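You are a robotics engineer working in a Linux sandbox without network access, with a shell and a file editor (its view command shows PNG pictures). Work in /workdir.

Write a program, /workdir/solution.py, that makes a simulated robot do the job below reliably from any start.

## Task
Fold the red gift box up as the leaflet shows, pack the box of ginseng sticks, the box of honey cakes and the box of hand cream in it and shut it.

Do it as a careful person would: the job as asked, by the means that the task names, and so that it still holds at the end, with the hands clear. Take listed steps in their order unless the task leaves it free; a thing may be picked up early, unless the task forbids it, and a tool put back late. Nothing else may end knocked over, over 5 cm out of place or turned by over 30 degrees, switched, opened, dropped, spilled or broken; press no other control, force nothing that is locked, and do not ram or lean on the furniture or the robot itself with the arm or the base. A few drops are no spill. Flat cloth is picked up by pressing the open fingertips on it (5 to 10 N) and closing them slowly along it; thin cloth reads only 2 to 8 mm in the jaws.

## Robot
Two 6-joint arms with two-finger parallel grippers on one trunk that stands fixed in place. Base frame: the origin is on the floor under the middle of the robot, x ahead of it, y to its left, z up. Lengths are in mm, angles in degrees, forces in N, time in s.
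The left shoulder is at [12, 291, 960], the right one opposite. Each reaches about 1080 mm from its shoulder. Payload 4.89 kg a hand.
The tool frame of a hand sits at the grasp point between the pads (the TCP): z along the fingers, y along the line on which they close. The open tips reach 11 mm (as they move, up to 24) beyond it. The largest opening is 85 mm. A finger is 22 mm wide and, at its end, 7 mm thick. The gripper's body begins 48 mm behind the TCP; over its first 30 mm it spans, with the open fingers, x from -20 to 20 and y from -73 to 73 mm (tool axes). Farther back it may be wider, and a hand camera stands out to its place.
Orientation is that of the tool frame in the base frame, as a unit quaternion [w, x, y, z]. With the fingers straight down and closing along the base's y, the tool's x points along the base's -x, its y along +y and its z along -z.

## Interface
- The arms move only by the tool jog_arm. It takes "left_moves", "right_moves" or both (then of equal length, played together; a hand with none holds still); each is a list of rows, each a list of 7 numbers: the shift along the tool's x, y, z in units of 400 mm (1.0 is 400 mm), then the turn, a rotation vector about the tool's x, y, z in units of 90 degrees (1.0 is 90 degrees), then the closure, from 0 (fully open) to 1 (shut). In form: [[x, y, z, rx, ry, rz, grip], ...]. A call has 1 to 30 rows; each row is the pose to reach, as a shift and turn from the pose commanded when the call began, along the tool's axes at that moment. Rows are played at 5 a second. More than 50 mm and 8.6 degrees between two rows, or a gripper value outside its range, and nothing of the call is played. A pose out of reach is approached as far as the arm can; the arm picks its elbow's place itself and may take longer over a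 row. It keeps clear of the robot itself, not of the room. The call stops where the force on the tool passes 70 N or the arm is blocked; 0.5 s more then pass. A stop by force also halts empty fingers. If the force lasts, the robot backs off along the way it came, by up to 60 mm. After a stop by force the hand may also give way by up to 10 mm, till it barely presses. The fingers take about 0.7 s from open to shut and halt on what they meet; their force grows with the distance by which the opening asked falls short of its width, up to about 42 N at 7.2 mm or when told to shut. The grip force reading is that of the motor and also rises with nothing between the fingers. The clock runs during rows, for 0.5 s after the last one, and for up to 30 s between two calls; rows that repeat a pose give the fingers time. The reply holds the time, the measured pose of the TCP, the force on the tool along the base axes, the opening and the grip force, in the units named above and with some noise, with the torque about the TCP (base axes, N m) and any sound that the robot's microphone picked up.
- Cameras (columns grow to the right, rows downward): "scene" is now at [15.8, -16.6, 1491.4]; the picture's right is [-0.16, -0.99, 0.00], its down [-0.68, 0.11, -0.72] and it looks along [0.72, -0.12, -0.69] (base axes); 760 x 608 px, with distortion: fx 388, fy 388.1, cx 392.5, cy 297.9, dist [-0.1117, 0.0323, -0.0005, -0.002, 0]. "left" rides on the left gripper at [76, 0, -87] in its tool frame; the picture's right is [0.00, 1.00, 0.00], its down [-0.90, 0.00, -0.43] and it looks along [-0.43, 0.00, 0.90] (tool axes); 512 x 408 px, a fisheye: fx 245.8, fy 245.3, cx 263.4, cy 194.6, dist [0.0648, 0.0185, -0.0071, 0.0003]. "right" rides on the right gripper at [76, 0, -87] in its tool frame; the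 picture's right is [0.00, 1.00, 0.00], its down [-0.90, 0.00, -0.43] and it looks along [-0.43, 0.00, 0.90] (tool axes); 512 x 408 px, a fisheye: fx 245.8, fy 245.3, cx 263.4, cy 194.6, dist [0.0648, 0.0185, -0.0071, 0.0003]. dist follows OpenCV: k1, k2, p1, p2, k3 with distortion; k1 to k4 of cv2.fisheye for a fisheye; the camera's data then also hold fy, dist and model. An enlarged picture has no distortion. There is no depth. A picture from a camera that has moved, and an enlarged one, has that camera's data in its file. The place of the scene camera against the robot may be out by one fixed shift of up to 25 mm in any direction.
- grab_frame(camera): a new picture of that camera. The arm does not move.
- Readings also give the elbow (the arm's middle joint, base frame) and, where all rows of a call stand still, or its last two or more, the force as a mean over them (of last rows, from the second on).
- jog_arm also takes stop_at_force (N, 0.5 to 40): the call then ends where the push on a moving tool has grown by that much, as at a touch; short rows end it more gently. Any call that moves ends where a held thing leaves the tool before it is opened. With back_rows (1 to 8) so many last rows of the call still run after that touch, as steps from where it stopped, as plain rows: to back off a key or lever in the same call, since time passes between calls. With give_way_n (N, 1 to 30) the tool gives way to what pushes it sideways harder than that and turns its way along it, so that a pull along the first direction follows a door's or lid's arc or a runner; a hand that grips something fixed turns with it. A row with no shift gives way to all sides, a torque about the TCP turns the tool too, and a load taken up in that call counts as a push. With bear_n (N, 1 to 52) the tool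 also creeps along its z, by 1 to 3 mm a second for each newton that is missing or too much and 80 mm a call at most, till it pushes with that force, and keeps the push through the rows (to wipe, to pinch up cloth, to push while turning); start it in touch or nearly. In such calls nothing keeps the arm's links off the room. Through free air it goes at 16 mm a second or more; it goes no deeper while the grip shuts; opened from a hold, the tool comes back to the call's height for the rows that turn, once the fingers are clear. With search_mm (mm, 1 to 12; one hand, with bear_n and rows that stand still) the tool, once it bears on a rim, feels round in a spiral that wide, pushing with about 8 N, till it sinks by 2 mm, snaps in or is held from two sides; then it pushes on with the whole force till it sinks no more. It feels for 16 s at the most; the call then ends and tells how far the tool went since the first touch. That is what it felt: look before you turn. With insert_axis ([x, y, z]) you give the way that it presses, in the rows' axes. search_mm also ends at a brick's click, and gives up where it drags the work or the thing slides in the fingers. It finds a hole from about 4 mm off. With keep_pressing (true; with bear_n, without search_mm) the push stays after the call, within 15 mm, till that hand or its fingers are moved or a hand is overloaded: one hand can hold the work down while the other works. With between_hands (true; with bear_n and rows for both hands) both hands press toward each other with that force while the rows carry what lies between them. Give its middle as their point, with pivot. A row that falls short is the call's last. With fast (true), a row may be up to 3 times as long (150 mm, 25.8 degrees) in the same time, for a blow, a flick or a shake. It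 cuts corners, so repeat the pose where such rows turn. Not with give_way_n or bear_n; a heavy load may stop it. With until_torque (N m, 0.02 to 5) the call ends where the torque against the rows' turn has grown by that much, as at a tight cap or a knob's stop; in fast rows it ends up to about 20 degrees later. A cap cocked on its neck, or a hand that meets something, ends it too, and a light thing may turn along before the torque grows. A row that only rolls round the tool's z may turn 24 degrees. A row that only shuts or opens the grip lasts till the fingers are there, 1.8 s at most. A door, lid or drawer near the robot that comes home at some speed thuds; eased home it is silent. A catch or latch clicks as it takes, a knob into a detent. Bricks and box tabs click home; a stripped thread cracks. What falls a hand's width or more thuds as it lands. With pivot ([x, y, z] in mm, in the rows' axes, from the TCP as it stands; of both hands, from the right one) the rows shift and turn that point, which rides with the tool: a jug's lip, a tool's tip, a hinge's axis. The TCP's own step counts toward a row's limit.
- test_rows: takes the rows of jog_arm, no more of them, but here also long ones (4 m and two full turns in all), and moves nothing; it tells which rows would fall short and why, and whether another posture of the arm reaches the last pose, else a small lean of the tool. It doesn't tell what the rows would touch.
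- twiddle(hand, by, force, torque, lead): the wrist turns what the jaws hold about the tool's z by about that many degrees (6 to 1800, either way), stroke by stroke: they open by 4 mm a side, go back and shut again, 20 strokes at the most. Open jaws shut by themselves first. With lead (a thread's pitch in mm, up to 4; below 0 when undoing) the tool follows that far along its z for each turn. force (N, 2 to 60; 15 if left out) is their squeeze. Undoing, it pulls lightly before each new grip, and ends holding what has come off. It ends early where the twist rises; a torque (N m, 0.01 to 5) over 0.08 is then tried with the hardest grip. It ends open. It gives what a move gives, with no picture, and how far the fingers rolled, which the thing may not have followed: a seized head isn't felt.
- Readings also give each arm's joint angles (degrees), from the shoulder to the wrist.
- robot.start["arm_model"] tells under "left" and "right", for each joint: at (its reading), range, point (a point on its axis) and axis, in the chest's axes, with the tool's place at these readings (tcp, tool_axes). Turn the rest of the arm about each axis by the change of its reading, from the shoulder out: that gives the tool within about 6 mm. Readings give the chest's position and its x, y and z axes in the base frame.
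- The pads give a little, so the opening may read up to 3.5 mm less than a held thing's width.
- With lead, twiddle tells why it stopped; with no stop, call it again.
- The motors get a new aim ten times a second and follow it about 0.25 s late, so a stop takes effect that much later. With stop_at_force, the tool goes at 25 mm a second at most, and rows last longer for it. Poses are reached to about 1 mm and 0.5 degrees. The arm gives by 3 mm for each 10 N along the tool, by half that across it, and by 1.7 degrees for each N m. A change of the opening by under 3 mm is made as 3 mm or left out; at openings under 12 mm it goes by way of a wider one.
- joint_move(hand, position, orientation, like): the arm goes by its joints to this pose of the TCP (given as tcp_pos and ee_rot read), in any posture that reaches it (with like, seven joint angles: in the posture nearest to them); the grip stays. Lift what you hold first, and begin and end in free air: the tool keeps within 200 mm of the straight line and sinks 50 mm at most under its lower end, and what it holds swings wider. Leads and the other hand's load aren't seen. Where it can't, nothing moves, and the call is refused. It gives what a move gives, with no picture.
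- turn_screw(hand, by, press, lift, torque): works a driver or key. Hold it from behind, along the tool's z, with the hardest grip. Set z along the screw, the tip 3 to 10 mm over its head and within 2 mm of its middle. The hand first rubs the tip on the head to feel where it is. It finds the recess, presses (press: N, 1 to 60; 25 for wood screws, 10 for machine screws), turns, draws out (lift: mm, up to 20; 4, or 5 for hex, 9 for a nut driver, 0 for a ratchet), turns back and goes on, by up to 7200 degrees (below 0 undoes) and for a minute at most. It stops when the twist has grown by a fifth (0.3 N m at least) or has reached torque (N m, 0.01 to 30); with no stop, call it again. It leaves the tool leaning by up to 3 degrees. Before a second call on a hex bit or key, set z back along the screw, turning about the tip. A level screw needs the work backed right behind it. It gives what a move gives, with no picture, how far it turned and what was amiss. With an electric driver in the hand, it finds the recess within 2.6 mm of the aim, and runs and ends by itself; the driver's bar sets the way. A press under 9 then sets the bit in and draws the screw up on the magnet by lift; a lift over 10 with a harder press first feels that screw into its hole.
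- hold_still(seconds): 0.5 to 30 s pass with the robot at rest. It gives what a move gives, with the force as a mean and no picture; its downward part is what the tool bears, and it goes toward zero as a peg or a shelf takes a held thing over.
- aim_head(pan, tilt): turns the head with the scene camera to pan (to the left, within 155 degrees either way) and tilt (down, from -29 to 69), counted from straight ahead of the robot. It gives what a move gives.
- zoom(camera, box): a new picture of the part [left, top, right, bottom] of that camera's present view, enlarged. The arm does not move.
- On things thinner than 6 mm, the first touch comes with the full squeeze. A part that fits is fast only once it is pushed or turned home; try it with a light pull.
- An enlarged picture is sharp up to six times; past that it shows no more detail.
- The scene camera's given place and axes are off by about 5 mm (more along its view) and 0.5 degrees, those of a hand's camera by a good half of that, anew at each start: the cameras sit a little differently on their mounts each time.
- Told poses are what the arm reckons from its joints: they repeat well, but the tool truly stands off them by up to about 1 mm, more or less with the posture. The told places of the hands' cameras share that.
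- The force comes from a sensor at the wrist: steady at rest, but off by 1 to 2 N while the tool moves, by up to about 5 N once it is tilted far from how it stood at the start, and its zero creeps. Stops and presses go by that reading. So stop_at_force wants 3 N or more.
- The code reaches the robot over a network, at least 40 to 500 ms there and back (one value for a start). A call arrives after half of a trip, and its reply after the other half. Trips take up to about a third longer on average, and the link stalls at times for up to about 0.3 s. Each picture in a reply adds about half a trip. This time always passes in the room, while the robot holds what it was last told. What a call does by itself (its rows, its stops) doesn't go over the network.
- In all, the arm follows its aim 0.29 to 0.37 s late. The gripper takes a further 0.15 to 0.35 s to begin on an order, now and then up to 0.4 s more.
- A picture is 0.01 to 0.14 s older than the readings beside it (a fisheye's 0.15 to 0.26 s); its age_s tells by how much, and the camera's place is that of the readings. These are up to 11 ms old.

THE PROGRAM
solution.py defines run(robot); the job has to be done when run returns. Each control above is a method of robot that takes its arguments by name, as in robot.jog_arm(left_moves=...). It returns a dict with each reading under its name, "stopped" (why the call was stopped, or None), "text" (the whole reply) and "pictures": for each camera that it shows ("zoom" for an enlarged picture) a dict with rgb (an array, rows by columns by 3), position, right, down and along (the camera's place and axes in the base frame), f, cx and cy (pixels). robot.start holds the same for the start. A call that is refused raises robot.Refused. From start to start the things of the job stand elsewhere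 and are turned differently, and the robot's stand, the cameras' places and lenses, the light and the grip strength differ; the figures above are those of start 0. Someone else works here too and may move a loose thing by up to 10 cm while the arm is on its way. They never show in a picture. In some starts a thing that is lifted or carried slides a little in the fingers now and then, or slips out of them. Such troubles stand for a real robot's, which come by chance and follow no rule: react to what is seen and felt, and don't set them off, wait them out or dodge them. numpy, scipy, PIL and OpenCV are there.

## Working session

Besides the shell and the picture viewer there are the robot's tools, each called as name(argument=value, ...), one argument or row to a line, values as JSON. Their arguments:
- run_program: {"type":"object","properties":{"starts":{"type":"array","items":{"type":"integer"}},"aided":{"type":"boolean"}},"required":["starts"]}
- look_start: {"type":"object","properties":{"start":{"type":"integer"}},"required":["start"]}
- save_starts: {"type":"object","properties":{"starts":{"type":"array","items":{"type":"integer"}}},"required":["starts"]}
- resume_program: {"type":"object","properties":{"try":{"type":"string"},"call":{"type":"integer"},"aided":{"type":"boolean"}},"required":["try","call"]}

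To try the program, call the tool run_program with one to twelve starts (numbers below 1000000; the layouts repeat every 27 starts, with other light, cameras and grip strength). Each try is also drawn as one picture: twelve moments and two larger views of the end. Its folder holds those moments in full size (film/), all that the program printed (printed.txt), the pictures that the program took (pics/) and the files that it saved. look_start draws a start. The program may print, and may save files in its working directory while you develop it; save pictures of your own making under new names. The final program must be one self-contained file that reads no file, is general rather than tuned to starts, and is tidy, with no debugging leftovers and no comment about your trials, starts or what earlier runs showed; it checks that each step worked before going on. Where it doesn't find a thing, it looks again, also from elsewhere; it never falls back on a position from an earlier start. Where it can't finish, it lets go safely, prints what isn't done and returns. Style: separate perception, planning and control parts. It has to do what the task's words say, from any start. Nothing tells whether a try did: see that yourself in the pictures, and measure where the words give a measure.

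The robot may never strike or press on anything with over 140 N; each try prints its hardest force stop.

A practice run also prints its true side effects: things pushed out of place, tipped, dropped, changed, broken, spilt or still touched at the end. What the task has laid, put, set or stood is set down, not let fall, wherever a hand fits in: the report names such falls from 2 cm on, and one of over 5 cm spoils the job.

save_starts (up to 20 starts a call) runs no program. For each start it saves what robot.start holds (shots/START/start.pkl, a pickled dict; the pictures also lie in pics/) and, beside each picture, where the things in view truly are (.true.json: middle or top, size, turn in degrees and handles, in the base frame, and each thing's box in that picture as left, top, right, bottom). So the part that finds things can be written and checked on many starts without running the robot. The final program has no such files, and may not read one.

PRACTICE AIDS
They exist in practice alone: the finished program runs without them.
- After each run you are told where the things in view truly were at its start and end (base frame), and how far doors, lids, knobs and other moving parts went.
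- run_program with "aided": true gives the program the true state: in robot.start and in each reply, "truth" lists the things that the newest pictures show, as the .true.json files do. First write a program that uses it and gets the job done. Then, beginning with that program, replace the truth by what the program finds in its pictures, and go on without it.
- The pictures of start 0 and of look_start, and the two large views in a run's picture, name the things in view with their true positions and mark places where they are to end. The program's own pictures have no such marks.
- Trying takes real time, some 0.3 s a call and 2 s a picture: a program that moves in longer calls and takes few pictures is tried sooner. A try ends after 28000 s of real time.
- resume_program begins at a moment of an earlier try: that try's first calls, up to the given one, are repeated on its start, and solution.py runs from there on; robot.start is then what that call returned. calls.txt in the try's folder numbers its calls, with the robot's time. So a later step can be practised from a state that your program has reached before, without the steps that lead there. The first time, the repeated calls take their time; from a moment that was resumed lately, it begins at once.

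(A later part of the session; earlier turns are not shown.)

run_program(
  starts=[104,105],
  aided=true,
)

```text
start 104: the program ran to its end; ended at 272 s after 168 calls; force stops 0; side effects: none; picture: runs/048_start104/film.png
truly, at the start (base frame, mm): red gift box middle [683.0, -105.0, 726.0], turned -19.0 degrees; box of ginseng sticks middle [944.0, -451.0, 737.0], turned -34.0 degrees; red gift box inside top [684.0, -101.0, 728.0], turned -19.0 degrees; box of honey cakes middle [996.0, -375.0, 737.0], turned -34.0 degrees; box of hand cream middle [1048.0, -299.0, 737.0], turned -34.0 degrees; red gift box left back ear middle [600.0, 25.0, 726.0], turned to 0.0 degrees (shut 90.0, open 0.0); red gift box left wall top middle [516.0, -46.0, 726.0], turned to 0.0 degrees (shut 90.0, open 0.0); red gift box left outer wall middle [555.0, -60.0, 726.0], turned to -0.0 degrees (shut 90.0, open 0.0); red gift box left inner wall middle [478.0, -33.0, 726.0], turned to 0.0 degrees (shut 90.0, open 0.0); red gift box left lid wing middle [638.0, 113.0, 726.0], turned to 0.0 degrees (shut 90.0, open 0.0); red gift box back wall middle [715.0, -14.0, 726.0], turned to -0.0 degrees (shut 90.0, open 0.0); red gift box left front ear middle [537.0, -154.0, 726.0], turned to -0.0 degrees (shut 90.0, open 0.0); red gift box lid middle [747.0, 75.0, 726.0], turned to -0.0 degrees (shut 90.0, open 0.0); red gift box front wall middle [651.0, -196.0, 726.0], turned to 0.0 degrees (shut 90.0, open 0.0); red gift box tuck flap middle [777.0, 161.0, 726.0], turned to -0.0 degrees (shut 90.0, open 0.0); red gift box right back ear middle [829.0, -56.0, 726.0], turned to 0.0 degrees (shut 90.0, open 0.0)
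truly, at the end (base frame, mm): red gift box middle [581.0, 61.0, 727.0], turned -89.0 degrees; box of ginseng sticks middle [578.0, 68.0, 736.0], turned -88.0 degrees; red gift box inside top [585.0, 61.0, 728.0], turned -89.0 degrees; box of honey cakes middle [581.0, -161.0, 736.0], turned -78.0 degrees; box of hand cream middle [1048.0, -299.0, 737.0], turned -34.0 degrees; red gift box left inner wall middle [577.0, 278.0, 727.0], turned to 0.0 degrees (shut 90.0, open 0.0); red gift box right inner wall middle [584.0, -156.0, 727.0], turned to -0.3 degrees (shut 90.0, open 0.0); red gift box left wall top middle [578.0, 237.0, 727.0], turned to 0.0 degrees (shut 90.0, open 0.0); red gift box right wall top middle [584.0, -116.0, 727.0], turned to 0.2 degrees (shut 90.0, open 0.0); red gift box left outer wall middle [579.0, 197.0, 727.0], turned to 0.1 degrees (shut 90.0, open 0.0); red gift box right outer wall middle [583.0, -75.0, 727.0], turned to 0.0 degrees (shut 90.0, open 0.0); red gift box right front ear middle [488.0, -62.0, 727.0], turned to 0.1 degrees (shut 90.0, open 0.0); red gift box left front ear middle [484.0, 181.0, 727.0], turned to 0.1 degrees (shut 90.0, open 0.0); red gift box left back ear middle [674.0, 184.0, 727.0], turned to 0.2 degrees (shut 90.0, open 0.0); red gift box right back ear middle [678.0, -59.0, 727.0], turned to 0.0 degrees (shut 90.0, open 0.0); red gift box left lid wing middle [770.0, 179.0, 727.0], turned to 0.1 degrees (shut 90.0, open 0.0)
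truly, parts that move: red gift box left back ear turns from 90 (shut) to 0 (open) degrees: 0 at the start, 0 to 0.2 on the way, 0.2 at the end; red gift box left wall top turns from 90 (shut) to 0 (open) degrees: 0 at the start, 0 to 0 on the way, 0 at the end; red gift box left outer wall turns from 90 (shut) to 0 (open) degrees: -0 at the start, -0 to 0.1 on the way, 0.1 at the end; red gift box left inner wall turns from 90 (shut) to 0 (open) degrees: 0 at the start, 0 to 0 on the way, 0 at the end; red gift box left lid wing turns from 90 (shut) to 0 (open) degrees: 0 at the start, 0 to 0.1 on the way, 0.1 at the end; red gift box back wall turns from 90 (shut) to 0 (open) degrees: -0 at the start, -0 to -0 on the way, -0 at the end; red gift box left front ear turns from 90 (shut) to 0 (open) degrees: -0 at the start, -0 to 0.1 on the way, 0.1 at the end; red gift box lid turns from 90 (shut) to 0 (open) degrees: -0 at the start, -0 to -0 on the way, 0 at the end
Could not pack the box of ginseng sticks: dropped on purpose
Could not pack the box of honey cakes: dropped on purpose
Could not pack the box of honey cakes: the box of honey cakes is out of reach
Could not pack the box of honey cakes: the box of honey cakes is out of reach
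Could not pack the box of honey cakes: the box of honey cakes is out of reach
Not done: pack the box of honey cakes; pack the box of hand cream; turn in the right wing; turn in the left wing; crease the flap; shut the lid

start 105: the program ran to its end; ended at 392 s after 240 calls; force stops 0; side effects: none; picture: runs/048_start105/film.png
truly, at the start (base frame, mm): red gift box middle [716.0, -84.0, 726.0], turned -20.0 degrees; box of ginseng sticks middle [960.0, -410.0, 737.0], turned -35.0 degrees; red gift box inside top [718.0, -80.0, 728.0], turned -20.0 degrees; box of honey cakes middle [1013.0, -334.0, 737.0], turned -35.0 degrees; box of hand cream middle [1065.0, -259.0, 737.0], turned -35.0 degrees; red gift box left back ear middle [635.0, 47.0, 726.0], turned to 0.0 degrees (shut 90.0, open 0.0); red gift box left lid wing middle [675.0, 135.0, 726.0], turned to 0.0 degrees (shut 90.0, open 0.0); red gift box left outer wall middle [589.0, -37.0, 726.0], turned to -0.0 degrees (shut 90.0, open 0.0); red gift box back wall middle [750.0, 6.0, 726.0], turned to -0.0 degrees (shut 90.0, open 0.0); red gift box left wall top middle [550.0, -23.0, 726.0], turned to 0.0 degrees (shut 90.0, open 0.0); red gift box lid middle [783.0, 95.0, 726.0], turned to -0.0 degrees (shut 90.0, open 0.0); red gift box left inner wall middle [513.0, -9.0, 726.0], turned to 0.0 degrees (shut 90.0, open 0.0); red gift box left front ear middle [570.0, -131.0, 726.0], turned to -0.0 degrees (shut 90.0, open 0.0); red gift box tuck flap middle [814.0, 181.0, 726.0], turned to -0.0 degrees (shut 90.0, open 0.0); red gift box front wall middle [683.0, -175.0, 726.0], turned to 0.0 degrees (shut 90.0, open 0.0); red gift box right back ear middle [863.0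, -37.0, 726.0], turned to 0.0 degrees (shut 90.0, open 0.0)
truly, at the end (base frame, mm): red gift box middle [581.0, 60.0, 726.0], turned -89.0 degrees; box of ginseng sticks middle [578.0, 66.0, 736.0], turned -87.0 degrees; red gift box inside top [585.0, 60.0, 728.0], turned -89.0 degrees; box of honey cakes middle [578.0, 62.0, 753.0], turned -88.0 degrees; box of hand cream middle [577.0, 62.0, 770.0], turned -88.0 degrees; red gift box left inner wall middle [578.0, 277.0, 727.0], turned to 0.0 degrees (shut 90.0, open 0.0); red gift box left wall top middle [578.0, 237.0, 727.0], turned to 0.0 degrees (shut 90.0, open 0.0); red gift box left outer wall middle [579.0, 196.0, 727.0], turned to 0.0 degrees (shut 90.0, open 0.0); red gift box left front ear middle [484.0, 180.0, 727.0], turned to 0.0 degrees (shut 90.0, open 0.0); red gift box left back ear middle [674.0, 183.0, 727.0], turned to 0.1 degrees (shut 90.0, open 0.0); red gift box right inner wall middle [585.0, -157.0, 726.0], turned to 0.0 degrees (shut 90.0, open 0.0); red gift box left lid wing middle [770.0, 178.0, 727.0], turned to 0.0 degrees (shut 90.0, open 0.0); red gift box right wall top middle [584.0, -117.0, 727.0], turned to -0.0 degrees (shut 90.0, open 0.0); red gift box front wall middle [485.0, 58.0, 727.0], turned to 0.0 degrees (shut 90.0, open 0.0); red gift box back wall middle [678.0, 62.0, 726.0], turned to 0.0 degrees (shut 90.0, open 0.0); red gift box right outer wall middle [584.0, -76.0, 727.0], turned to 0.0 degrees (shut 90.0, open 0.0)
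truly, parts that move: red gift box left back ear turns from 90 (shut) to 0 (open) degrees: 0 at the start, 0 to 0.1 on the way, 0.1 at the end; red gift box left lid wing turns from 90 (shut) to 0 (open) degrees: 0 at the start, 0 to 0 on the way, 0 at the end; red gift box left outer wall turns from 90 (shut) to 0 (open) degrees: -0 at the start, -0 to -0 on the way, 0 at the end; red gift box back wall turns from 90 (shut) to 0 (open) degrees: -0 at the start, -0 to -0 on the way, 0 at the end; red gift box left wall top turns from 90 (shut) to 0 (open) degrees: 0 at the start, 0 to 0 on the way, 0 at the end; red gift box lid turns from 90 (shut) to 0 (open) degrees: -0 at the start, -0 to -0 on the way, -0 at the end; red gift box left inner wall turns from 90 (shut) to 0 (open) degrees: 0 at the start, 0 to 0 on the way, 0 at the end; red gift box left front ear turns from 90 (shut) to 0 (open) degrees: -0 at the start, -0 to -0 on the way, 0 at the end
Could not pack the box of ginseng sticks: dropped on purpose
Could not pack the box of honey cakes: dropped on purpose
Could not pack the box of hand cream: dropped on purpose
The gift box is folded, packed and shut.
```

```bash
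cd /workdir; for d in runs/048_*; do echo $d; grep -E "STEP 1[456]|GOOD|!!|put_in:1[0-9]|put_in:6|put_down|INBOX|END" $d/log.txt | cut -c1-170; done
```

```text
runs/048_start104
== STEP 14 after call 33 t=54.8 real=155: pack the box of ginseng sticks
  GOOD#38 ginse scene r330 [ 961.8 -457.7  745.9] 146 ERR[18.5  4.4] y-0.2
  GOOD#39 ginse scene r160 [ 957.1 -455.5  745.9] 146 ERR[13.4  3.6] y-0.0
  GOOD#41 ginse right r200 [ 946.4 -451.1  745.9] 146 ERR[2.1 1.3] y-0.0
  GOOD#43 ginse right r200 [ 944.6 -449.5  745.9] 146 ERR[-0.4  1.6] y0.3
!! Could not pack the box of ginseng sticks: dropped on purpose
  INBOX box of ginseng sticks False
  INBOX box of ginseng sticks False
  GOOD#65 ginse scene r330 None None
  GOOD#66 ginse scene r330 [ 645.9 -223.5  745.9] 124 ERR[5.1 1.2] y-0.6
  GOOD#67 ginse scene r160 [ 645.9 -223.6  745.9] 125 ERR[5.1 1.1] y-0.5
  GOOD#69 ginse right r200 [ 642.1 -218.3  745.9] 125 ERR[-1.3  1.1] y0.4
  GOOD#71 ginse right r200 [ 641.6 -217.3  745.9] 126 ERR[-2.4  1.2] y1.0
#76 put_down:4 r[360.  207.7   9.1] F[-0.5 -0.1 -0.5] g54 |  ginse[334.8 178.1  10.1]y50t1 INHAND[-38.3   0.4  27.3] grip23 row 7 (right hand): the force on the tool chan
#78 put_down:5 r[359.5 206.5   8.1] F[-0.1  0.5 -0.9] g70 |  
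#79 put_down:6 r[359.5 206.8  48. ] F[-0.7 -0.5 -1.1] g70 |  
  GOOD#81 ginse right r200 [ 768.8 -271.9  741.9] 141 ERR[2.7 1.1] y-0.0
  GOOD#83 ginse right r200 [ 767.  -270.3  741.9] 141 ERR[0.4 1.2] y-0.1
  INBOX box of ginseng sticks True
== STEP 15 after call 101 t=165.9 real=378: pack the box of honey cakes
  GOOD#106 honey scene r330 [1008.7 -378.7  745.9] 146 ERR[12.7  4. ] y0.3
  GOOD#107 honey scene r160 [1007.8 -378.7  745.9] 146 ERR[11.8  3.5] y-0.0
  GOOD#109 honey right r200 [ 997.9 -374.8  745.9] 146 ERR[1.4 1.2] y0.0
  GOOD#111 honey right r200 [ 997.  -374.3  745.9] 146 ERR[0.4 1.1] y-0.2
!! Could not pack the box of honey cakes: dropped on purpose
  INBOX box of honey cakes False
  INBOX box of honey cakes False
  GOOD#133 honey scene r330 None None
  GOOD#134 honey scene r330 [1019.2  -41.2  745.9] 96 ERR[-26.1 453.6] y-5.9
  GOOD#135 honey scene r160 None None
!! Could not pack the box of honey cakes: the box of honey cakes is out of reach
  INBOX box of honey cakes False
  INBOX box of honey cakes False
  GOOD#148 honey scene r330 None None
  GOOD#149 honey scene r330 [1019.2  -41.1  745.9] 96 ERR[-26.2 453.6] y-5.9
  GOOD#150 honey scene r160 None None
!! Could not pack the box of honey cakes: the box of honey cakes is out of reach
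  INBOX box of honey cakes False
  INBOX box of honey cakes False
  GOOD#163 honey scene r330 None None
  GOOD#164 honey scene r330 [1019.2  -39.8  745.9] 96 ERR[-27.5 453.8] y-5.7
  GOOD#165 honey scene r160 None None
!! Could not pack the box of honey cakes: the box of honey cakes is out of reach
!! Not done: pack the box of honey cakes; pack the box of hand cream; turn in the right wing; turn in the left wing; crease the flap; shut the lid
== END call 168 real=572
runs/048_start105
== STEP 14 after call 30 t=51.9 real=149: pack the box of ginseng sticks
  GOOD#35 ginse scene r330 [ 966.2 -412.2  745.8] 145 ERR[6.4 1.8] y0.2
  GOOD#36 ginse scene r160 [ 965.2 -412.   745.8] 145 ERR[5.4 1.3] y0.2
  GOOD#38 ginse right r200 [ 961.8 -408.7  745.8] 144 ERR[0.7 2.1] y-0.5
  GOOD#40 ginse right r200 [ 960.7 -408.   745.8] 145 ERR[-0.6  2. ] y0.3
!! Could not pack the box of ginseng sticks: dropped on purpose
  INBOX box of ginseng sticks False
  INBOX box of ginseng sticks False
  GOOD#62 ginse scene r330 None None
  GOOD#63 ginse scene r330 [ 643.7 -222.8  745.8] 126 ERR[2.5 0.3] y-1.0
  GOOD#64 ginse scene r160 [ 643.5 -223.1  745.8] 126 ERR[ 2.6 -0.1] y-1.3
  GOOD#66 ginse right r200 [ 640.6 -217.7  745.8] 127 ERR[-3.5  0.9] y-0.5
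  GOOD#68 ginse right r200 [ 639.5 -216.9  745.8] 127 ERR[-4.8  0.5] y-0.4
#73 put_down:4 r[358.5 208.1   7.4] F[0. 1. 0.] g54 |  ginse[335.5 181.4   9.2]y49t0 INHAND[-34.8   0.3  26.2] grip21 row 7 (right hand): the force on the tool changed by
#75 put_down:5 r[359.3 207.8   6.1] F[0.2 0.2 0.1] g70 |  
#76 put_down:6 r[358.6 207.4  45.4] F[-0.3  0.3 -0.8] g70 |  
  GOOD#78 ginse right r200 [ 769.3 -272.   741.8] 140 ERR[1.  0.9] y-0.1
  GOOD#80 ginse right r200 [ 768.6 -270.4  741.8] 141 ERR[-0.6  1.6] y0.6
  INBOX box of ginseng sticks True
== STEP 15 after call 98 t=164.3 real=368: pack the box of honey cakes
  GOOD#103 honey scene r330 [1015.1 -334.8  745.8] 145 ERR[2.1 0.5] y0.1
  GOOD#104 honey scene r160 [1014.1 -334.6  745.8] 145 ERR[1.3 0.2] y0.1
  GOOD#106 honey right r200 [1013.9 -334.   745.8] 145 ERR[0.8 0.5] y0.0
  GOOD#108 honey right r200 [ 971.9 -385.1  745.8] 143 ERR[-6.4  0. ] y-0.1
  GOOD#110 honey right r200 [ 978.2 -389.1  745.8] 143 ERR[1.  0.6] y-0.4
  GOOD#112 honey right r200 [ 977.  -387.5  745.8] 143 ERR[-0.9  1.2] y-0.3
!! Could not pack the box of honey cakes: dropped on purpose
  INBOX box of honey cakes False
  INBOX box of honey cakes False
  GOOD#134 honey scene r330 None None
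  GOOD#135 honey scene r330 None None
  GOOD#137 honey right r200 None None
  GOOD#139 honey right r200 [ 578.  -162.6  745.8] 109 ERR[-0.7 -0.8] y0.1
  GOOD#141 honey right r200 [ 579.  -160.5  745.8] 109 ERR[-2.4  0.8] y0.4
  GOOD#143 honey right r200 [ 578.6 -159.   745.8] 108 ERR[-3.9  1. ] y-0.6
#148 put_down:4 r[354.6 201.7   5.1] F[-0.8  0.  -0.9] g52 |  honey[335.5 179.2   9.2]y49t0 INHAND[-29.7   0.4  22.9] grip21 
#149 put_down:5 r[355.3 201.4   4. ] F[-0.3  0.3  0.2] g68 |  
#150 put_down:6 r[354.4 201.3  43.9] F[-0.6 -0.1 -0.9] g68 |  
  GOOD#152 honey right r200 [ 767.2 -272.2  741.8] 140 ERR[1.  0.7] y-0.4
  GOOD#154 honey right r200 [ 766.2 -270.7  741.8] 140 ERR[-0.7  1.1] y-0.2
  INBOX box of honey cakes True
== STEP 16 after call 172 t=281.3 real=588: pack the box of hand cream
  GOOD#177 hand  scene r330 [1069.  -260.4  745.8] 145 ERR[4.1 1.1] y0.0
  GOOD#178 hand  scene r160 [1069.3 -260.8  745.8] 145 ERR[4.6 1. ] y0.1
  GOOD#180 hand  right r200 [1067.6 -259.1  745.8] 145 ERR[2.2 1.4] y0.1
  GOOD#182 hand  right r200 [1067.  -258.3  745.8] 145 ERR[1.2 1.7] y0.1
!! Could not pack the box of hand cream: dropped on purpose
  INBOX box of hand cream False
  INBOX box of hand cream False
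  GOOD#204 hand  scene r330 None None
  GOOD#205 hand  scene r330 [ 595.4 -192.9  745.8] 107 ERR[ 0.7 -0.9] y-0.6
  GOOD#206 hand  scene r160 [ 595.7 -193.2  745.8] 108 ERR[ 1.1 -0.7] y-0.3
  GOOD#208 hand  right r200 [ 595.5 -189.2  745.8] 108 ERR[-2.8  0.4] y0.4
  GOOD#210 hand  right r200 [ 595.3 -187.7  745.8] 107 ERR[-4.3  0.7] y-0.7
#215 put_down:4 r[358.2 205.2   4.8] F[-0.5  0.2  0.2] g42 |  hand [335.6 179.1   9.2]y48t0 INHAND[-34.8   0.1  25.2] grip18 
#216 put_down:5 r[358.2 205.4   3.8] F[-0.2  0.2  0. ] g58 |  
#217 put_down:6 r[358.2 205.3  43.2] F[-0.7  0.6 -0.4] g58 |  
  GOOD#219 hand  right r200 [ 767.5 -272.2  741.8] 139 ERR[1.2 0.8] y0.3
  GOOD#221 hand  right r200 [ 766.4 -270.9  741.8] 139 ERR[-0.4  1.1] y0.4
  INBOX box of hand cream True
!! The gift box is folded, packed and shut.
== END call 240 real=809
```

```bash
cd /workdir && wc -l src/*.py && grep -n "spot_from_head\|def search_good\|def plan_grasp" src/*.py
```

```text
  162 src/a_model.py
  424 src/b_see.py
  479 src/c_plan.py
  168 src/d_control.py
  550 src/e_job.py
 1783 total
src/b_see.py:411:    def spot_from_head(self, good, middle, reach):
src/c_plan.py:446:def plan_grasp(arm, box, good, spot):
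src/e_job.py:425:    def search_good(self, good):
src/e_job.py:428:            spot = self.eyes.spot_from_head(good, top + shift, 330)
```

```bash
cd /workdir && cat src/e_job.py
```

```text
# ======================================================================================
# The job
# ======================================================================================

TRIES = 4


class Job:
    def __init__(self, robot):
        self.home = Box(WORKPLACE + ROUGH_TABLE_HEIGHT * Z, WORKPLACE_YAW)
        self.eyes, self.arms = Eyes(robot), Arms(robot, self.home)
        self.models = {hand: Arm(robot.start["arm_model"][name], robot.start["chest position"])
                       for hand, name in SIDE.items()}
        self.held = None        # the hold that keeps the box still
        self.vacated = self.beside_tray()       # a free spot for a good
        self.failures = 0       # of the present step

    @property
    def box(self):
        return self.arms.frame

    @box.setter
    def box(self, box):
        self.arms.frame = box

    def steps(self):
        steps = [("slide the blank to the workplace", self.place_blank), ("crease the front wall", self.crease_front),
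                 ("raise the lid end", self.raise_back), ("fold up the front wall", self.fold_front),
                 ("fold up the back wall", self.fold_back)]
        steps += [(f"turn in the {SIDE[side]} {WALL[wall]} ear", partial(self.fold_ear, side, wall))
                  for side in (RIGHT, LEFT) for wall in WALL]
        steps += [("set the front and back walls upright", self.square_walls)]
        for side, name in SIDE.items():
            steps += [(f"raise the {name} outer wall", partial(self.lift_side, side)),
                      (f"lock the {name} inner wall", partial(self.tuck_side, side))]
        steps += [(f"pack the {good.name}", partial(self.pack, good)) for good in GOODS]
        steps += [(f"turn in the {SIDE[side]} wing", partial(self.fold_wing, side)) for side in (RIGHT, LEFT)]
        return steps + [("crease the flap", self.crease_flap), ("shut the lid", self.shut_lid)]

    def attempt(self, name, step):
        for self.failures in range(TRIES):
            try:
                step()
                return True
            except Mishap as mishap:
                print(f"Could not {name}: {mishap}")
                self.stand_clear()
        return False

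    # --- Looking, holding and letting go.

    def look(self):
        self.box = self.eyes.track(self.box, {})

    def confirm(self, name, usual, least, low=0.0):
        """Measures the fold that has just been made."""
        self.box = self.eyes.track(self.box.folded({name: usual}), {name: (low, usual + 10)})
        if self.box.folds[name] < least:
            raise Mishap(f"the {name} panel is folded by only {self.box.folds[name]:.0f} degrees")

    def at_home(self, pose):
        return pose.in_base(self.home).in_frame(self.box)

    def is_home(self):
        return np.linalg.norm((self.box.origin - self.home.origin)[:2]) < 18 and abs(self.box.yaw - self.home.yaw) < 5

    def watch(self, hand, *way):
        self.arms.go(hand, *way, self.at_home(watch_pose(hand)))

    def hold(self, hold):
        """Changes to this hold. Returns whether the box may have shifted."""
        if self.held is hold:
            return False
        if self.held and self.held.hand == hold.hand:
            self.lift_off(hold.clearance)
            self.arms.go(hold.hand, hold.pose.level(hold.clearance))
        else:
            self.let_go()
            self.come_over(hold.hand, hold.pose.level(130))
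        self.held = hold
        self.arms.press(hold.hand, hold.pose, hold.force)
        return True

    def pinch(self, pinch):
        if self.held is pinch:
            return
        self.let_go()
        hand, pose = pinch
        self.arms.go(hand, pose.moved(hand * 60, -50, 90))
        self.come_over(hand, pose.backed(58))
        self.held = pinch
        if not self.arms.go(hand, pose.backed(23), pose, limit=8):
            raise Mishap("a finger has met the side wall")
        self.arms.set_gap(hand, 0)
        self.arms.go(hand, pose.opened(0).moved(z=-3), step=2)
        if not 5 < self.arms.gap(hand) < 15:
            raise Mishap("the side wall isn't between the fingers")
        self.look()

    def come_over(self, hand, pose):
        """Brings the hand to a pose over the box, and makes sure that the box is still there."""
        for _ in range(3):
            self.arms.go(hand, pose)
            self.look()
            if np.linalg.norm(self.arms.pose(hand).tip - pose.tip) < 1.5:
                return
        self.arms.go(hand, pose)

    def lift_off(self, height):
        hand, pose = self.held.hand, self.arms.pose(self.held.hand)
        self.held = None
        self.arms.go(hand, pose.moved(z=14), step=5)
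        self.arms.go(hand, pose.level(height))

    def let_go(self):
        held = self.held
        if isinstance(held, Pinch):
            self.held = None
            self.arms.set_gap(held.hand, held.pose.gap)
            self.arms.go(held.hand, held.pose.backed(58), held.pose.moved(held.hand * 140, -50, 90), step=25)
        elif held:
            self.lift_off(130)
        if held:
            self.watch(held.hand)

    def stand_clear(self):
        """Takes both hands away from the work, whatever state they are in."""
        def withdraw(hand):
            if self.arms.gap(hand) > self.arms.pose(hand).gap + 2:
                self.arms.set_gap(hand, min(self.arms.gap(hand) + 20, FULL_GAP))
            pose = self.arms.pose(hand)
            if np.linalg.norm(pose.tip - self.at_home(watch_pose(hand)).tip) > 20:
                pose = pose.backed(50)
                height = OVER_LID if abs(pose.tip[0]) < 170 and self.box.folds["back"] > 60 else 150
                self.arms.go(hand, pose, pose.level(max(pose.tip[2], height)), step=15)

        free = [hand for hand in SIDE if not self.held or hand != self.held.hand]
        for action in [partial(move, hand) for hand in free for move in (withdraw, self.watch)] + [self.let_go]:
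            for _ in range(2):
                try:
                    action()
                    break
                except Mishap as mishap:
                    print(f"While taking the hands away: {mishap}")

    # --- The flat blank.

    def place_blank(self):
        self.box, view = self.eyes.find_blank(self.home.origin + 100 * X)
        diagonal = self.choose_diagonal(view)
        for _ in range(5):
            if self.slide(diagonal):
                break
        self.eyes.aim(self.box.to_base(vec(0, 60, 0)))
        self.arms.go_together({hand: [calibration_pose(hand)] for hand in SIDE})
        self.look()
        views = self.eyes.box_views(self.box)[:2]
        if not self.is_home():
            raise Mishap("the blank has not come along")
        self.arms.go_together({hand: [self.at_home(watch_pose(hand))] for hand in SIDE})
        flat = Box(self.box.origin * (1, 1, 0) + self.home.origin * Z, self.box.yaw)
        self.box = self.eyes.calibrate(flat, views + self.eyes.box_views(flat)[:2])

    def choose_diagonal(self, view):
        """The pair of corners that both arms reach and that has most table round it."""
        def merit(diagonal):
            poses = {hand: cage_pose(hand, diagonal, 50, 12) for hand in SIDE}
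            return (all(self.models[hand].reaches(pose.in_base(self.box)) for hand, pose in poses.items()),
                    min(table_share(view, seen.origin, [pose.level(0).in_base(seen).tip for pose in poses.values()])))

        seen = self.box
        self.arms.go_together({hand: [overview_pose(hand)] for hand in SIDE})
        self.look()
        return sorted((FRONT, BACK), key=merit, reverse=True)[self.failures // 2]

    def slide(self, diagonal):
        """The right hand pushes, and bears lightly on the table so as not to climb the card's edge.
        The left one moves away from the robot, where it would chatter, and only skims.
        Returns False if a hand has ridden up on the card."""
        arms = self.arms

        def cage(height, slack):
            return {hand: [cage_pose(hand, diagonal, height, slack)] for hand in SIDE}

        for _ in range(3):
            arms.go_together(cage(45, 12))
            before = self.box
            self.look()
            if np.linalg.norm(self.box.origin - before.origin) < 6:
                break
        touch = arms.land({hand: way[0] for hand, way in cage(0, 12).items()}, 2.5)[0]
        table = self.box.origin[2] + np.mean([arms.tip(hand)[2] for hand in SIDE])
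        self.home = replace(self.home, origin=WORKPLACE + table * Z)
        skim = {hand: cage_pose(hand, diagonal, touch[hand] + (0.2 if hand == LEFT else -0.7)) for hand in SIDE}
        arms.go_together({hand: [pose] for hand, pose in skim.items()}, step=4)
        way, caged = slide_way(self.box), True
        while way and caged:
            leg, way = way[:12], way[12:]
            arms.go_together({hand: [pose.in_base(place).in_frame(self.box) for place in leg] for hand, pose in skim.items()})
            self.box = leg[-1]
            caged = all(arms.tip(hand)[2] < touch[hand] + 2 for hand in SIDE)
        arms.go_together({hand: [cage_pose(hand, diagonal, touch[hand] + 4, 4)] for hand in SIDE})
        arms.go_together(cage(60, 6))
        return caged

    # --- Front and back walls.

    def crease_front(self):
        if not self.is_home():
            self.place_blank()
        self.hold(HOLD_FOR_CREASE)
        if not self.is_home():
            raise Mishap("the blank has been moved")
        self.look()
        squeeze = self.arms.bear_on_edge(RIGHT, front_edge_pose, 14 + self.failures, -Y)
        edge, off = partial(front_edge_pose, squeeze=squeeze), front_edge_pose(18, -10)
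        self.arms.go(RIGHT, *arc(edge, 0, 42, 3), edge(42), edge(42))
        self.watch(RIGHT, *arc(edge, 42, 21, 3), front_edge_pose(18, 0), off, off.moved(z=60), off.moved(x=150, z=110))
        self.confirm("front", 16, 10)

    def raise_back(self):
        """Pressing the creased front wall flat tips the lid's end up, so that a finger gets under it."""
        lies_flat = self.box.folds["back"] < 12
        if lies_flat and self.failures:
            self.crease_front()
        start = 2.5 if lies_flat else self.box.folds["back"] - 8
        under = under_wing_pose(start)
        self.arms.go(RIGHT, under.moved(x=57 if lies_flat else 90, z=100))
        self.hold(HOLD_TO_TIP if lies_flat else HOLD_FOR_LID)
        self.arms.go(RIGHT, self.arms.pose(RIGHT).moved(z=-100), under.moved(x=4), step=15)
        self.hold(HOLD_FOR_LID)
        self.arms.go(RIGHT, *arc(under_wing_pose, start, max(start, 20), 1.1), *arc(under_wing_pose, 20, 102, 5.2))
        self.arms.wait(5)
        self.watch(RIGHT, *arc(under_wing_pose, 102, 42, 6), under_wing_pose(42).moved(x=90, z=20))
        self.box = self.box.folded({"front": 11})
        self.confirm("back", 47, 36)

    def fold_front(self):
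        self.hold(HOLD_FOR_FRONT)
        self.look()
        start = max(8, self.box.folds["front"] - 12)
        under, off = front_push_pose(start), front_release_pose(78)
        before = under.moved(18, -24)
        self.arms.go(RIGHT, before.moved(x=60, z=120), before.moved(z=20), before, under, step=30)
        self.arms.go(RIGHT, *arc(front_push_pose, start, 96, 5), *arc(front_push_pose, 96, 155, 3.3))
        self.arms.wait(8)
        self.watch(RIGHT, *arc(front_release_pose, 155, 78, 6.5), off.moved(25, -32, 55), off.moved(x=150, z=90))
        self.box = self.box.folded({"left front ear": -21, "right front ear": -21})
        self.confirm("front", 88, 74)

    def fold_back(self):
        self.hold(HOLD_FOR_BACK)
        self.look()
        start = min(self.box.folds["back"] - 10, 65)
        behind = back_push_pose(start)
        self.arms.go(RIGHT, Pose(vec(280, 100, 130), upright(-60, 45, 10), 0.0), behind.moved(x=70, z=25), behind)
        self.arms.go(RIGHT, *arc(back_push_pose, start, 100, 5.4), *arc(back_push_pose, 100, 136, 3))
        self.arms.go(RIGHT, *arc(back_push_pose, 136, 157, 1.8))
        self.arms.wait(8)
        self.watch(RIGHT, *arc(back_push_pose, 157, 78, 3.5), back_push_pose(78).moved(x=90, z=30))
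        self.box = self.box.folded({"front": 82, "left back ear": -17, "right back ear": -17})
        self.confirm("back", 88, 74, low=30)

    def fold_ear(self, side, wall):
        if self.hold(HOLD_FOR_BACK if side == RIGHT else HOLD_ASTRIDE[RIGHT]):
            self.look()
        push = partial(ear_push_pose, side, wall)
        outside, off = push(-10).moved(y=wall * 35), push(76)
        self.arms.go(side, outside.moved(x=side * 70, z=70), outside.moved(x=side * 30, z=20), outside)
        self.arms.go(side, *arc(push, -20, 90, 7.4), *arc(push, 90, 154, 4.3))
        self.arms.wait(6)
        self.watch(side, *arc(push, 154, 76, 6.5), off.moved(x=side * 40, z=20), off.moved(x=side * 90, z=70))
        self.box = self.box.folded({WALL[wall]: 81})
        self.confirm(f"{SIDE[side]} {WALL[wall]} ear", 87, 65, low=-30)

    def square_walls(self):
        """Pushing the ears leaves the walls leaning out, where the ears would be in the side wall's way."""
        if self.hold(HOLD_ASTRIDE[RIGHT]):
            self.look()
        for wall in (BACK, FRONT):
            push = partial(wall_push_pose, LEFT, wall)
            self.arms.go(LEFT, push(68).moved(x=-90, z=30), push(68), *arc(push, 68, 95, 3.4), push(95), push(95))
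            self.arms.go(LEFT, *arc(push, 95, 75, 4), push(75).moved(x=-90, z=30))
        self.watch(LEFT)
        self.box = self.box.folded({"back": 89})
        self.confirm("front", 89, 83, low=70)

    # --- Side walls.

    def lift_side(self, side):
        if self.hold(HOLD_ASTRIDE[-side]):
            self.look()
        squeeze = self.arms.bear_on_edge(side, partial(side_edge_pose, side), 8 + 2 * self.failures, side * X)
        lift = partial(side_lift_pose, side)
        self.arms.go(side, *arc(partial(side_edge_pose, side, squeeze=squeeze), 0, 45, 3))
        self.arms.go(side, lift(20), step=5)
        self.arms.go(side, *arc(lift, 20, 100, 5), lift(100), lift(100))
        self.watch(side, *arc(lift, 100, 36, 8), lift(36).moved(x=side * 45, z=45))
        self.box = self.box.folded({f"{SIDE[side]} inner": 5})
        self.confirm(f"{SIDE[side]} outer", 42, 25)

    def tuck_side(self, side):
        arms = self.arms
        outer, strip, inner = (f"{SIDE[side]} {part}" for part in ("outer", "strip", "inner"))
        if self.hold(HOLD_ASTRIDE[-side]):
            self.look()
        if self.failures:
            sprung = self.box.folded({outer: 45, strip: 45, inner: 45})
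            self.box = self.eyes.track(sprung, {inner: (-45, 135), outer: (20, 95)})
        clicks, stood = arms.clicks, self.box.folds[outer] > 80
        if not stood:
            self.bend_inner_wall(side, self.box.folds[outer], self.box.folds[strip] + self.box.folds[inner])
            self.squeeze_side(side)
        self.box = self.box.folded({outer: 90, strip: 90, inner: 90})
        arms.go(side, side_seat_pose(side, 120, 40).moved(y=-10))
        arms.set_gap(side, 0)
        arms.go(side, side_seat_pose(side, 84, 0))
        arms.go(side, side_seat_pose(side, 67, 0), step=1.5)
        self.watch(side, side_seat_pose(side, 130, 0).moved(y=-10))
        if arms.clicks == clicks and not stood:
            raise Mishap("the tabs have not clicked")
        self.confirm(outer, 90, 83, low=30)

    def bend_inner_wall(self, side, outer, bend):
        arms, tuck = self.arms, partial(side_tuck_pose, side)
        if bend < 70:
            lift, bend = partial(side_raise_pose, side, max(bend - 10, 0)), max(bend + 7, 30)
            arms.go(side, lift(outer - 4).moved(x=side * 50, z=20), lift(outer - 4), *arc(lift, outer - 4, 97, 5))
        else:
            lift, bend = partial(side_catch_pose, side), 84
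            arms.go(side, lift(outer - 6).backed(70), lift(outer - 6), *arc(lift, outer - 6, 90, 5))
        arms.go(side, tuck(bend), *arc(tuck, bend, 90, 6))
        arms.go(side, *arc(tuck, 90, 180, 3))

    def squeeze_side(self, side):
        """The tabs may wedge on the floor short of their slots; rocking the hand lifts them along."""
        for lean in (0, 9, 13, 16):
            self.arms.go(side, *[side_seat_pose(side, 24, 0, lean)] * 3, *[side_seat_pose(side, 24, 0)] * 2)
            if self.arms.gap(side) < 12:
                break
        self.arms.set_gap(side, 40)

    # --- The goods.

    def pack(self, good):
        self.let_go()
        self.arms.go(RIGHT, self.at_home(ASIDE))
        self.look()
        layer = GOODS.index(good)
        if self.failures and self.lies_in_box(good, layer):
            return
        grasp, spot = self.pick_up(good, self.search_good(good))
        if grasp.skew or grasp.by_far_end:
            spot = self.beside_tray() if grasp.by_far_end else self.vacated
            self.put_down(grasp, spot)
            grasp, spot = self.pick_up(good, spot)
        self.vacated = spot
        try:
            self.put_in(grasp, release_pose(grasp, layer))
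        except Mishap:
            if self.holds(good):
                self.take_back(grasp)
            raise
        self.arms.go(RIGHT, self.arms.pose(RIGHT).backed(100), step=20)
        if not self.lies_in_box(good, layer):
            raise Mishap("it isn't seen in the box")

    def beside_tray(self):
        return Spot(self.home.to_base(BESIDE_TRAY.middle), self.home.yaw + BESIDE_TRAY.heading)

    def put_in(self, grasp, release):
        self.carry(grasp, grasp.pose(1).moved(*(40 * Z - 30 * direction(grasp.heading))), *carry_way(grasp))
        for _ in range(3):
            self.look()
            if np.linalg.norm(self.arms.pose(RIGHT).tip - carry_way(grasp)[-1].tip) < 10:
                break
            self.carry(grasp, carry_way(grasp)[-1])
        self.carry(grasp, release.moved(0, -7, 80), release.moved(0, -1.7, 20), step=15)
        self.arms.go(RIGHT, release, step=5, limit=5)
        self.arms.set_gap(RIGHT, grasp.good.width + 6)

    def take_back(self, grasp):
        here = self.arms.pose(RIGHT)
        way = [pose for pose in carry_way(grasp)[::-1] if pose.tip[0] > here.tip[0]]
        if way:
            self.carry(grasp, here.level(max(here.tip[2], way[0].tip[2]) + 15), *way, step=20)
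        self.put_down(grasp, self.vacated)

    def lies_in_box(self, good, layer):
        height = CARD + (layer + 1) * GOOD_HEIGHT
        self.arms.go(RIGHT, self.at_home(ASIDE))
        if self.eyes.sees_in_box(good, self.box, height):
            return True
        self.arms.go(RIGHT, OVER_BOX)
        seen = self.eyes.sees_in_box(good, self.box, height, RIGHT)
        self.arms.go(RIGHT, self.at_home(ASIDE))
        return seen

    def pick_up(self, good, spot):
        arms = self.arms
        grasp, spot = self.close_in(good, spot)
        if not arms.go(RIGHT, grasp.pose(), step=5, limit=6) and arms.tip(RIGHT)[2] > grasp.pose().tip[2] + 5:
            raise Mishap("a finger has come down on something")
        arms.go(RIGHT, *arc(grasp.pose, 0, 1, 0.12 if grasp.skew else 1), *[grasp.pose(1)] * 3)
        self.carry(grasp, grasp.pose(1).moved(z=15), step=8)
        return grasp, spot

    def close_in(self, good, spot):
        """Brings the open fingers just over the good, and looks at it again on the way and from there."""
        near = False
        for _ in range(8):
            grasp = plan_grasp(self.models[RIGHT], self.box, good, spot)
            self.arms.go(RIGHT, grasp.pose().moved(z=25) if near else grasp.hover())
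            seen = self.eyes.spot_from_hand(RIGHT, good, spot.middle)
            if seen is None and not near:
                raise Mishap("it isn't under the hand")
            offset = np.linalg.norm(seen.middle - spot.middle) if seen else np.inf
            if near and offset < 6:
                return grasp, spot
            near, spot = offset < 12, seen or spot
        raise Mishap("it doesn't stay in its place")

    def search_good(self, good):
        top = self.home.origin + (TRAY_FLOOR + GOOD_HEIGHT) * Z
        for shift in GOODS_SEARCH:
            spot = self.eyes.spot_from_head(good, top + shift, 330)
            if spot:
                return spot
        for shift in GOODS_SEARCH:
            self.arms.go(RIGHT, self.at_home(survey_pose(self.home.from_base(top + shift))))
            spot = self.eyes.spot_from_hand(RIGHT, good, top + shift)
            if spot:
                return spot
        raise Mishap("it is nowhere to be seen")

    def carry(self, grasp, *poses, **options):
        for pose in poses:
            self.arms.go(RIGHT, pose, **options)
            if not self.holds(grasp.good):
                raise Mishap("it isn't in the fingers")

    def holds(self, good):
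        return self.arms.pose(RIGHT).gap < good.width and abs(self.arms.gap(RIGHT) - good.width + 1) < 4

    def put_down(self, grasp, spot):
        """Sets the good down at a free spot, to take it anew."""
        down = square_grasp(self.box, grasp.good, spot, grasp.pitch).pose(1).level(grasp.pose(1).tip[2])
        self.carry(grasp, down.moved(z=15), step=15)
        self.arms.go(RIGHT, down.moved(z=-TRAY_FLOOR), step=3, limit=4)
        self.arms.set_gap(RIGHT, grasp.good.width + 16)
        self.arms.go(RIGHT, self.arms.pose(RIGHT).moved(z=40))

    # --- The lid.

    def fold_wing(self, side):
        if side == RIGHT:
            self.watch(RIGHT)
        self.pinch(PINCH[-side])
        push = partial(wing_push_pose, side)
        turned = Pose(vec(side * 260, -20, 170), upright(outward_of(side), 45, outward_of(side)), 56.0)
        self.arms.go(side, turned, push(-22).moved(x=side * 70, z=30), push(-22))
        self.arms.go(side, *arc(push, -22, 90, 5.6), *arc(push, 90, 163, 3.7))
        self.arms.wait(6)
        self.watch(side, *arc(push, 163, 84, 5.7), push(84).moved(x=side * 60, z=20))
        self.confirm(f"{SIDE[side]} wing", 96, 85, low=-10)

    def crease_flap(self):
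        self.pinch(PINCH[RIGHT])
        start = self.box.folds["flap"] if self.box.folds["flap"] > 10 else 0
        wide = fork_pose(start).opened(36)
        self.arms.go(LEFT, BESIDE_LID, wide.backed(60), wide)
        self.arms.set_gap(LEFT, 7)
        self.arms.go(LEFT, *arc(fork_pose, start, 30, 2.5), *arc(fork_pose, 30, 84, 4.5))
        self.arms.wait(4)
        self.arms.go(LEFT, *arc(fork_pose, 84, 42, 4.2))
        self.arms.set_gap(LEFT, 36)
        self.watch(LEFT, self.arms.pose(LEFT).backed(55), BESIDE_LID)
        self.confirm("flap", 36, 22)

    def shut_lid(self):
        arms = self.arms
        self.let_go()
        if self.failures:
            self.find_lid()
        if self.box.folds["lid"] > 20 and self.box.folds["flap"] < 80:
            self.reopen_lid()
        if self.box.folds["lid"] < 20:
            self.tuck_flap()
        else:
            self.come_over(LEFT, lid_push_pose(FLAP_INSIDE + 6).moved(z=50))
        self.push_lid(lid_push_pose(FLAP_INSIDE + 6), *arc(lid_push_pose, FLAP_INSIDE + 6, 93, 2))
        arms.wait(6)
        arms.go(LEFT, lid_push_pose(93).moved(z=20), step=4)
        self.watch(LEFT, lid_push_pose(93).moved(-150, 0, 90))
        self.box = self.box.folded({"left wing": 94, "right wing": 94})
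        self.find_lid()
        if self.box.folds["lid"] < 75 or not self.lid_is_level():
            raise Mishap("it stands ajar")

    def tuck_flap(self):
        """The push on the flap would shift the box, so the right hand stands behind it."""
        arms, push, start = self.arms, partial(flap_push_pose, self.box.folds), self.box.folds["flap"]
        arms.go(LEFT, BESIDE_LID)
        self.come_over(LEFT, push(start).moved(z=30))
        arms.go(RIGHT, *WAY_BEHIND_BOX, step=25)
        arms.go(LEFT, push(start), *arc(push, start, 110, 4))
        arms.go(LEFT, *arc(straddle_pose, LID_GIVE, 45, 2.5))
        self.push_lid(*arc(straddle_pose, 45, FLAP_INSIDE, 2.5), *arc(lid_push_pose, FLAP_INSIDE, FLAP_INSIDE + 6, 0.75))
        self.watch(RIGHT, *WAY_BEHIND_BOX[::-1])

    def push_lid(self, *poses):
        if not self.arms.go(LEFT, *poses, limit=20):
            raise Mishap("the flap or a wing has caught on the rim")

    def reopen_lid(self):
        """For a flap that has come down outside the front wall."""
        self.hold(HOLD_ON_RIM)
        start, lift = self.box.folds["lid"] + 8, partial(lid_lift_pose, self.box.folds["flap"])
        self.arms.go(LEFT, lift(start).moved(x=-90), lift(start), *arc(lift, start, -34, 4))
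        self.arms.wait(8)
        self.watch(LEFT, *arc(lift, -34, 10, 5), lift(10).moved(x=-110))
        self.let_go()
        self.find_lid()
        if self.box.folds["lid"] > 8:
            raise Mishap("the lid doesn't stay open")

    def find_lid(self):
        """The lid is either down with its flap inside, or has sprung up with it."""
        try:
            self.box = self.eyes.track(self.box.folded({"lid": 89, "flap": 90}), {"lid": (65, 95)})
        except Mishap:
            self.box = self.eyes.track(self.box.folded({"lid": 54, "flap": 54}), {"lid": (-20, 80), "flap": (20, 78)})

    def lid_is_level(self):
        self.arms.go_together({hand: [low_watch_pose(hand)] for hand in SIDE})
        level = any(self.eyes.sees_past(hand, self.box.to_base(over_far_corner(hand))) for hand in SIDE)
        self.arms.go_together({hand: [self.at_home(watch_pose(hand))] for hand in SIDE})
        return level


def run(robot):
    job = Job(robot)
    steps = job.steps()
    for index, (name, step) in enumerate(steps):
        if not job.attempt(name, step):
            print("Not done: " + "; ".join(name for name, _ in steps[index:]))
            return
    print("The gift box is folded, packed and shut.")
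```

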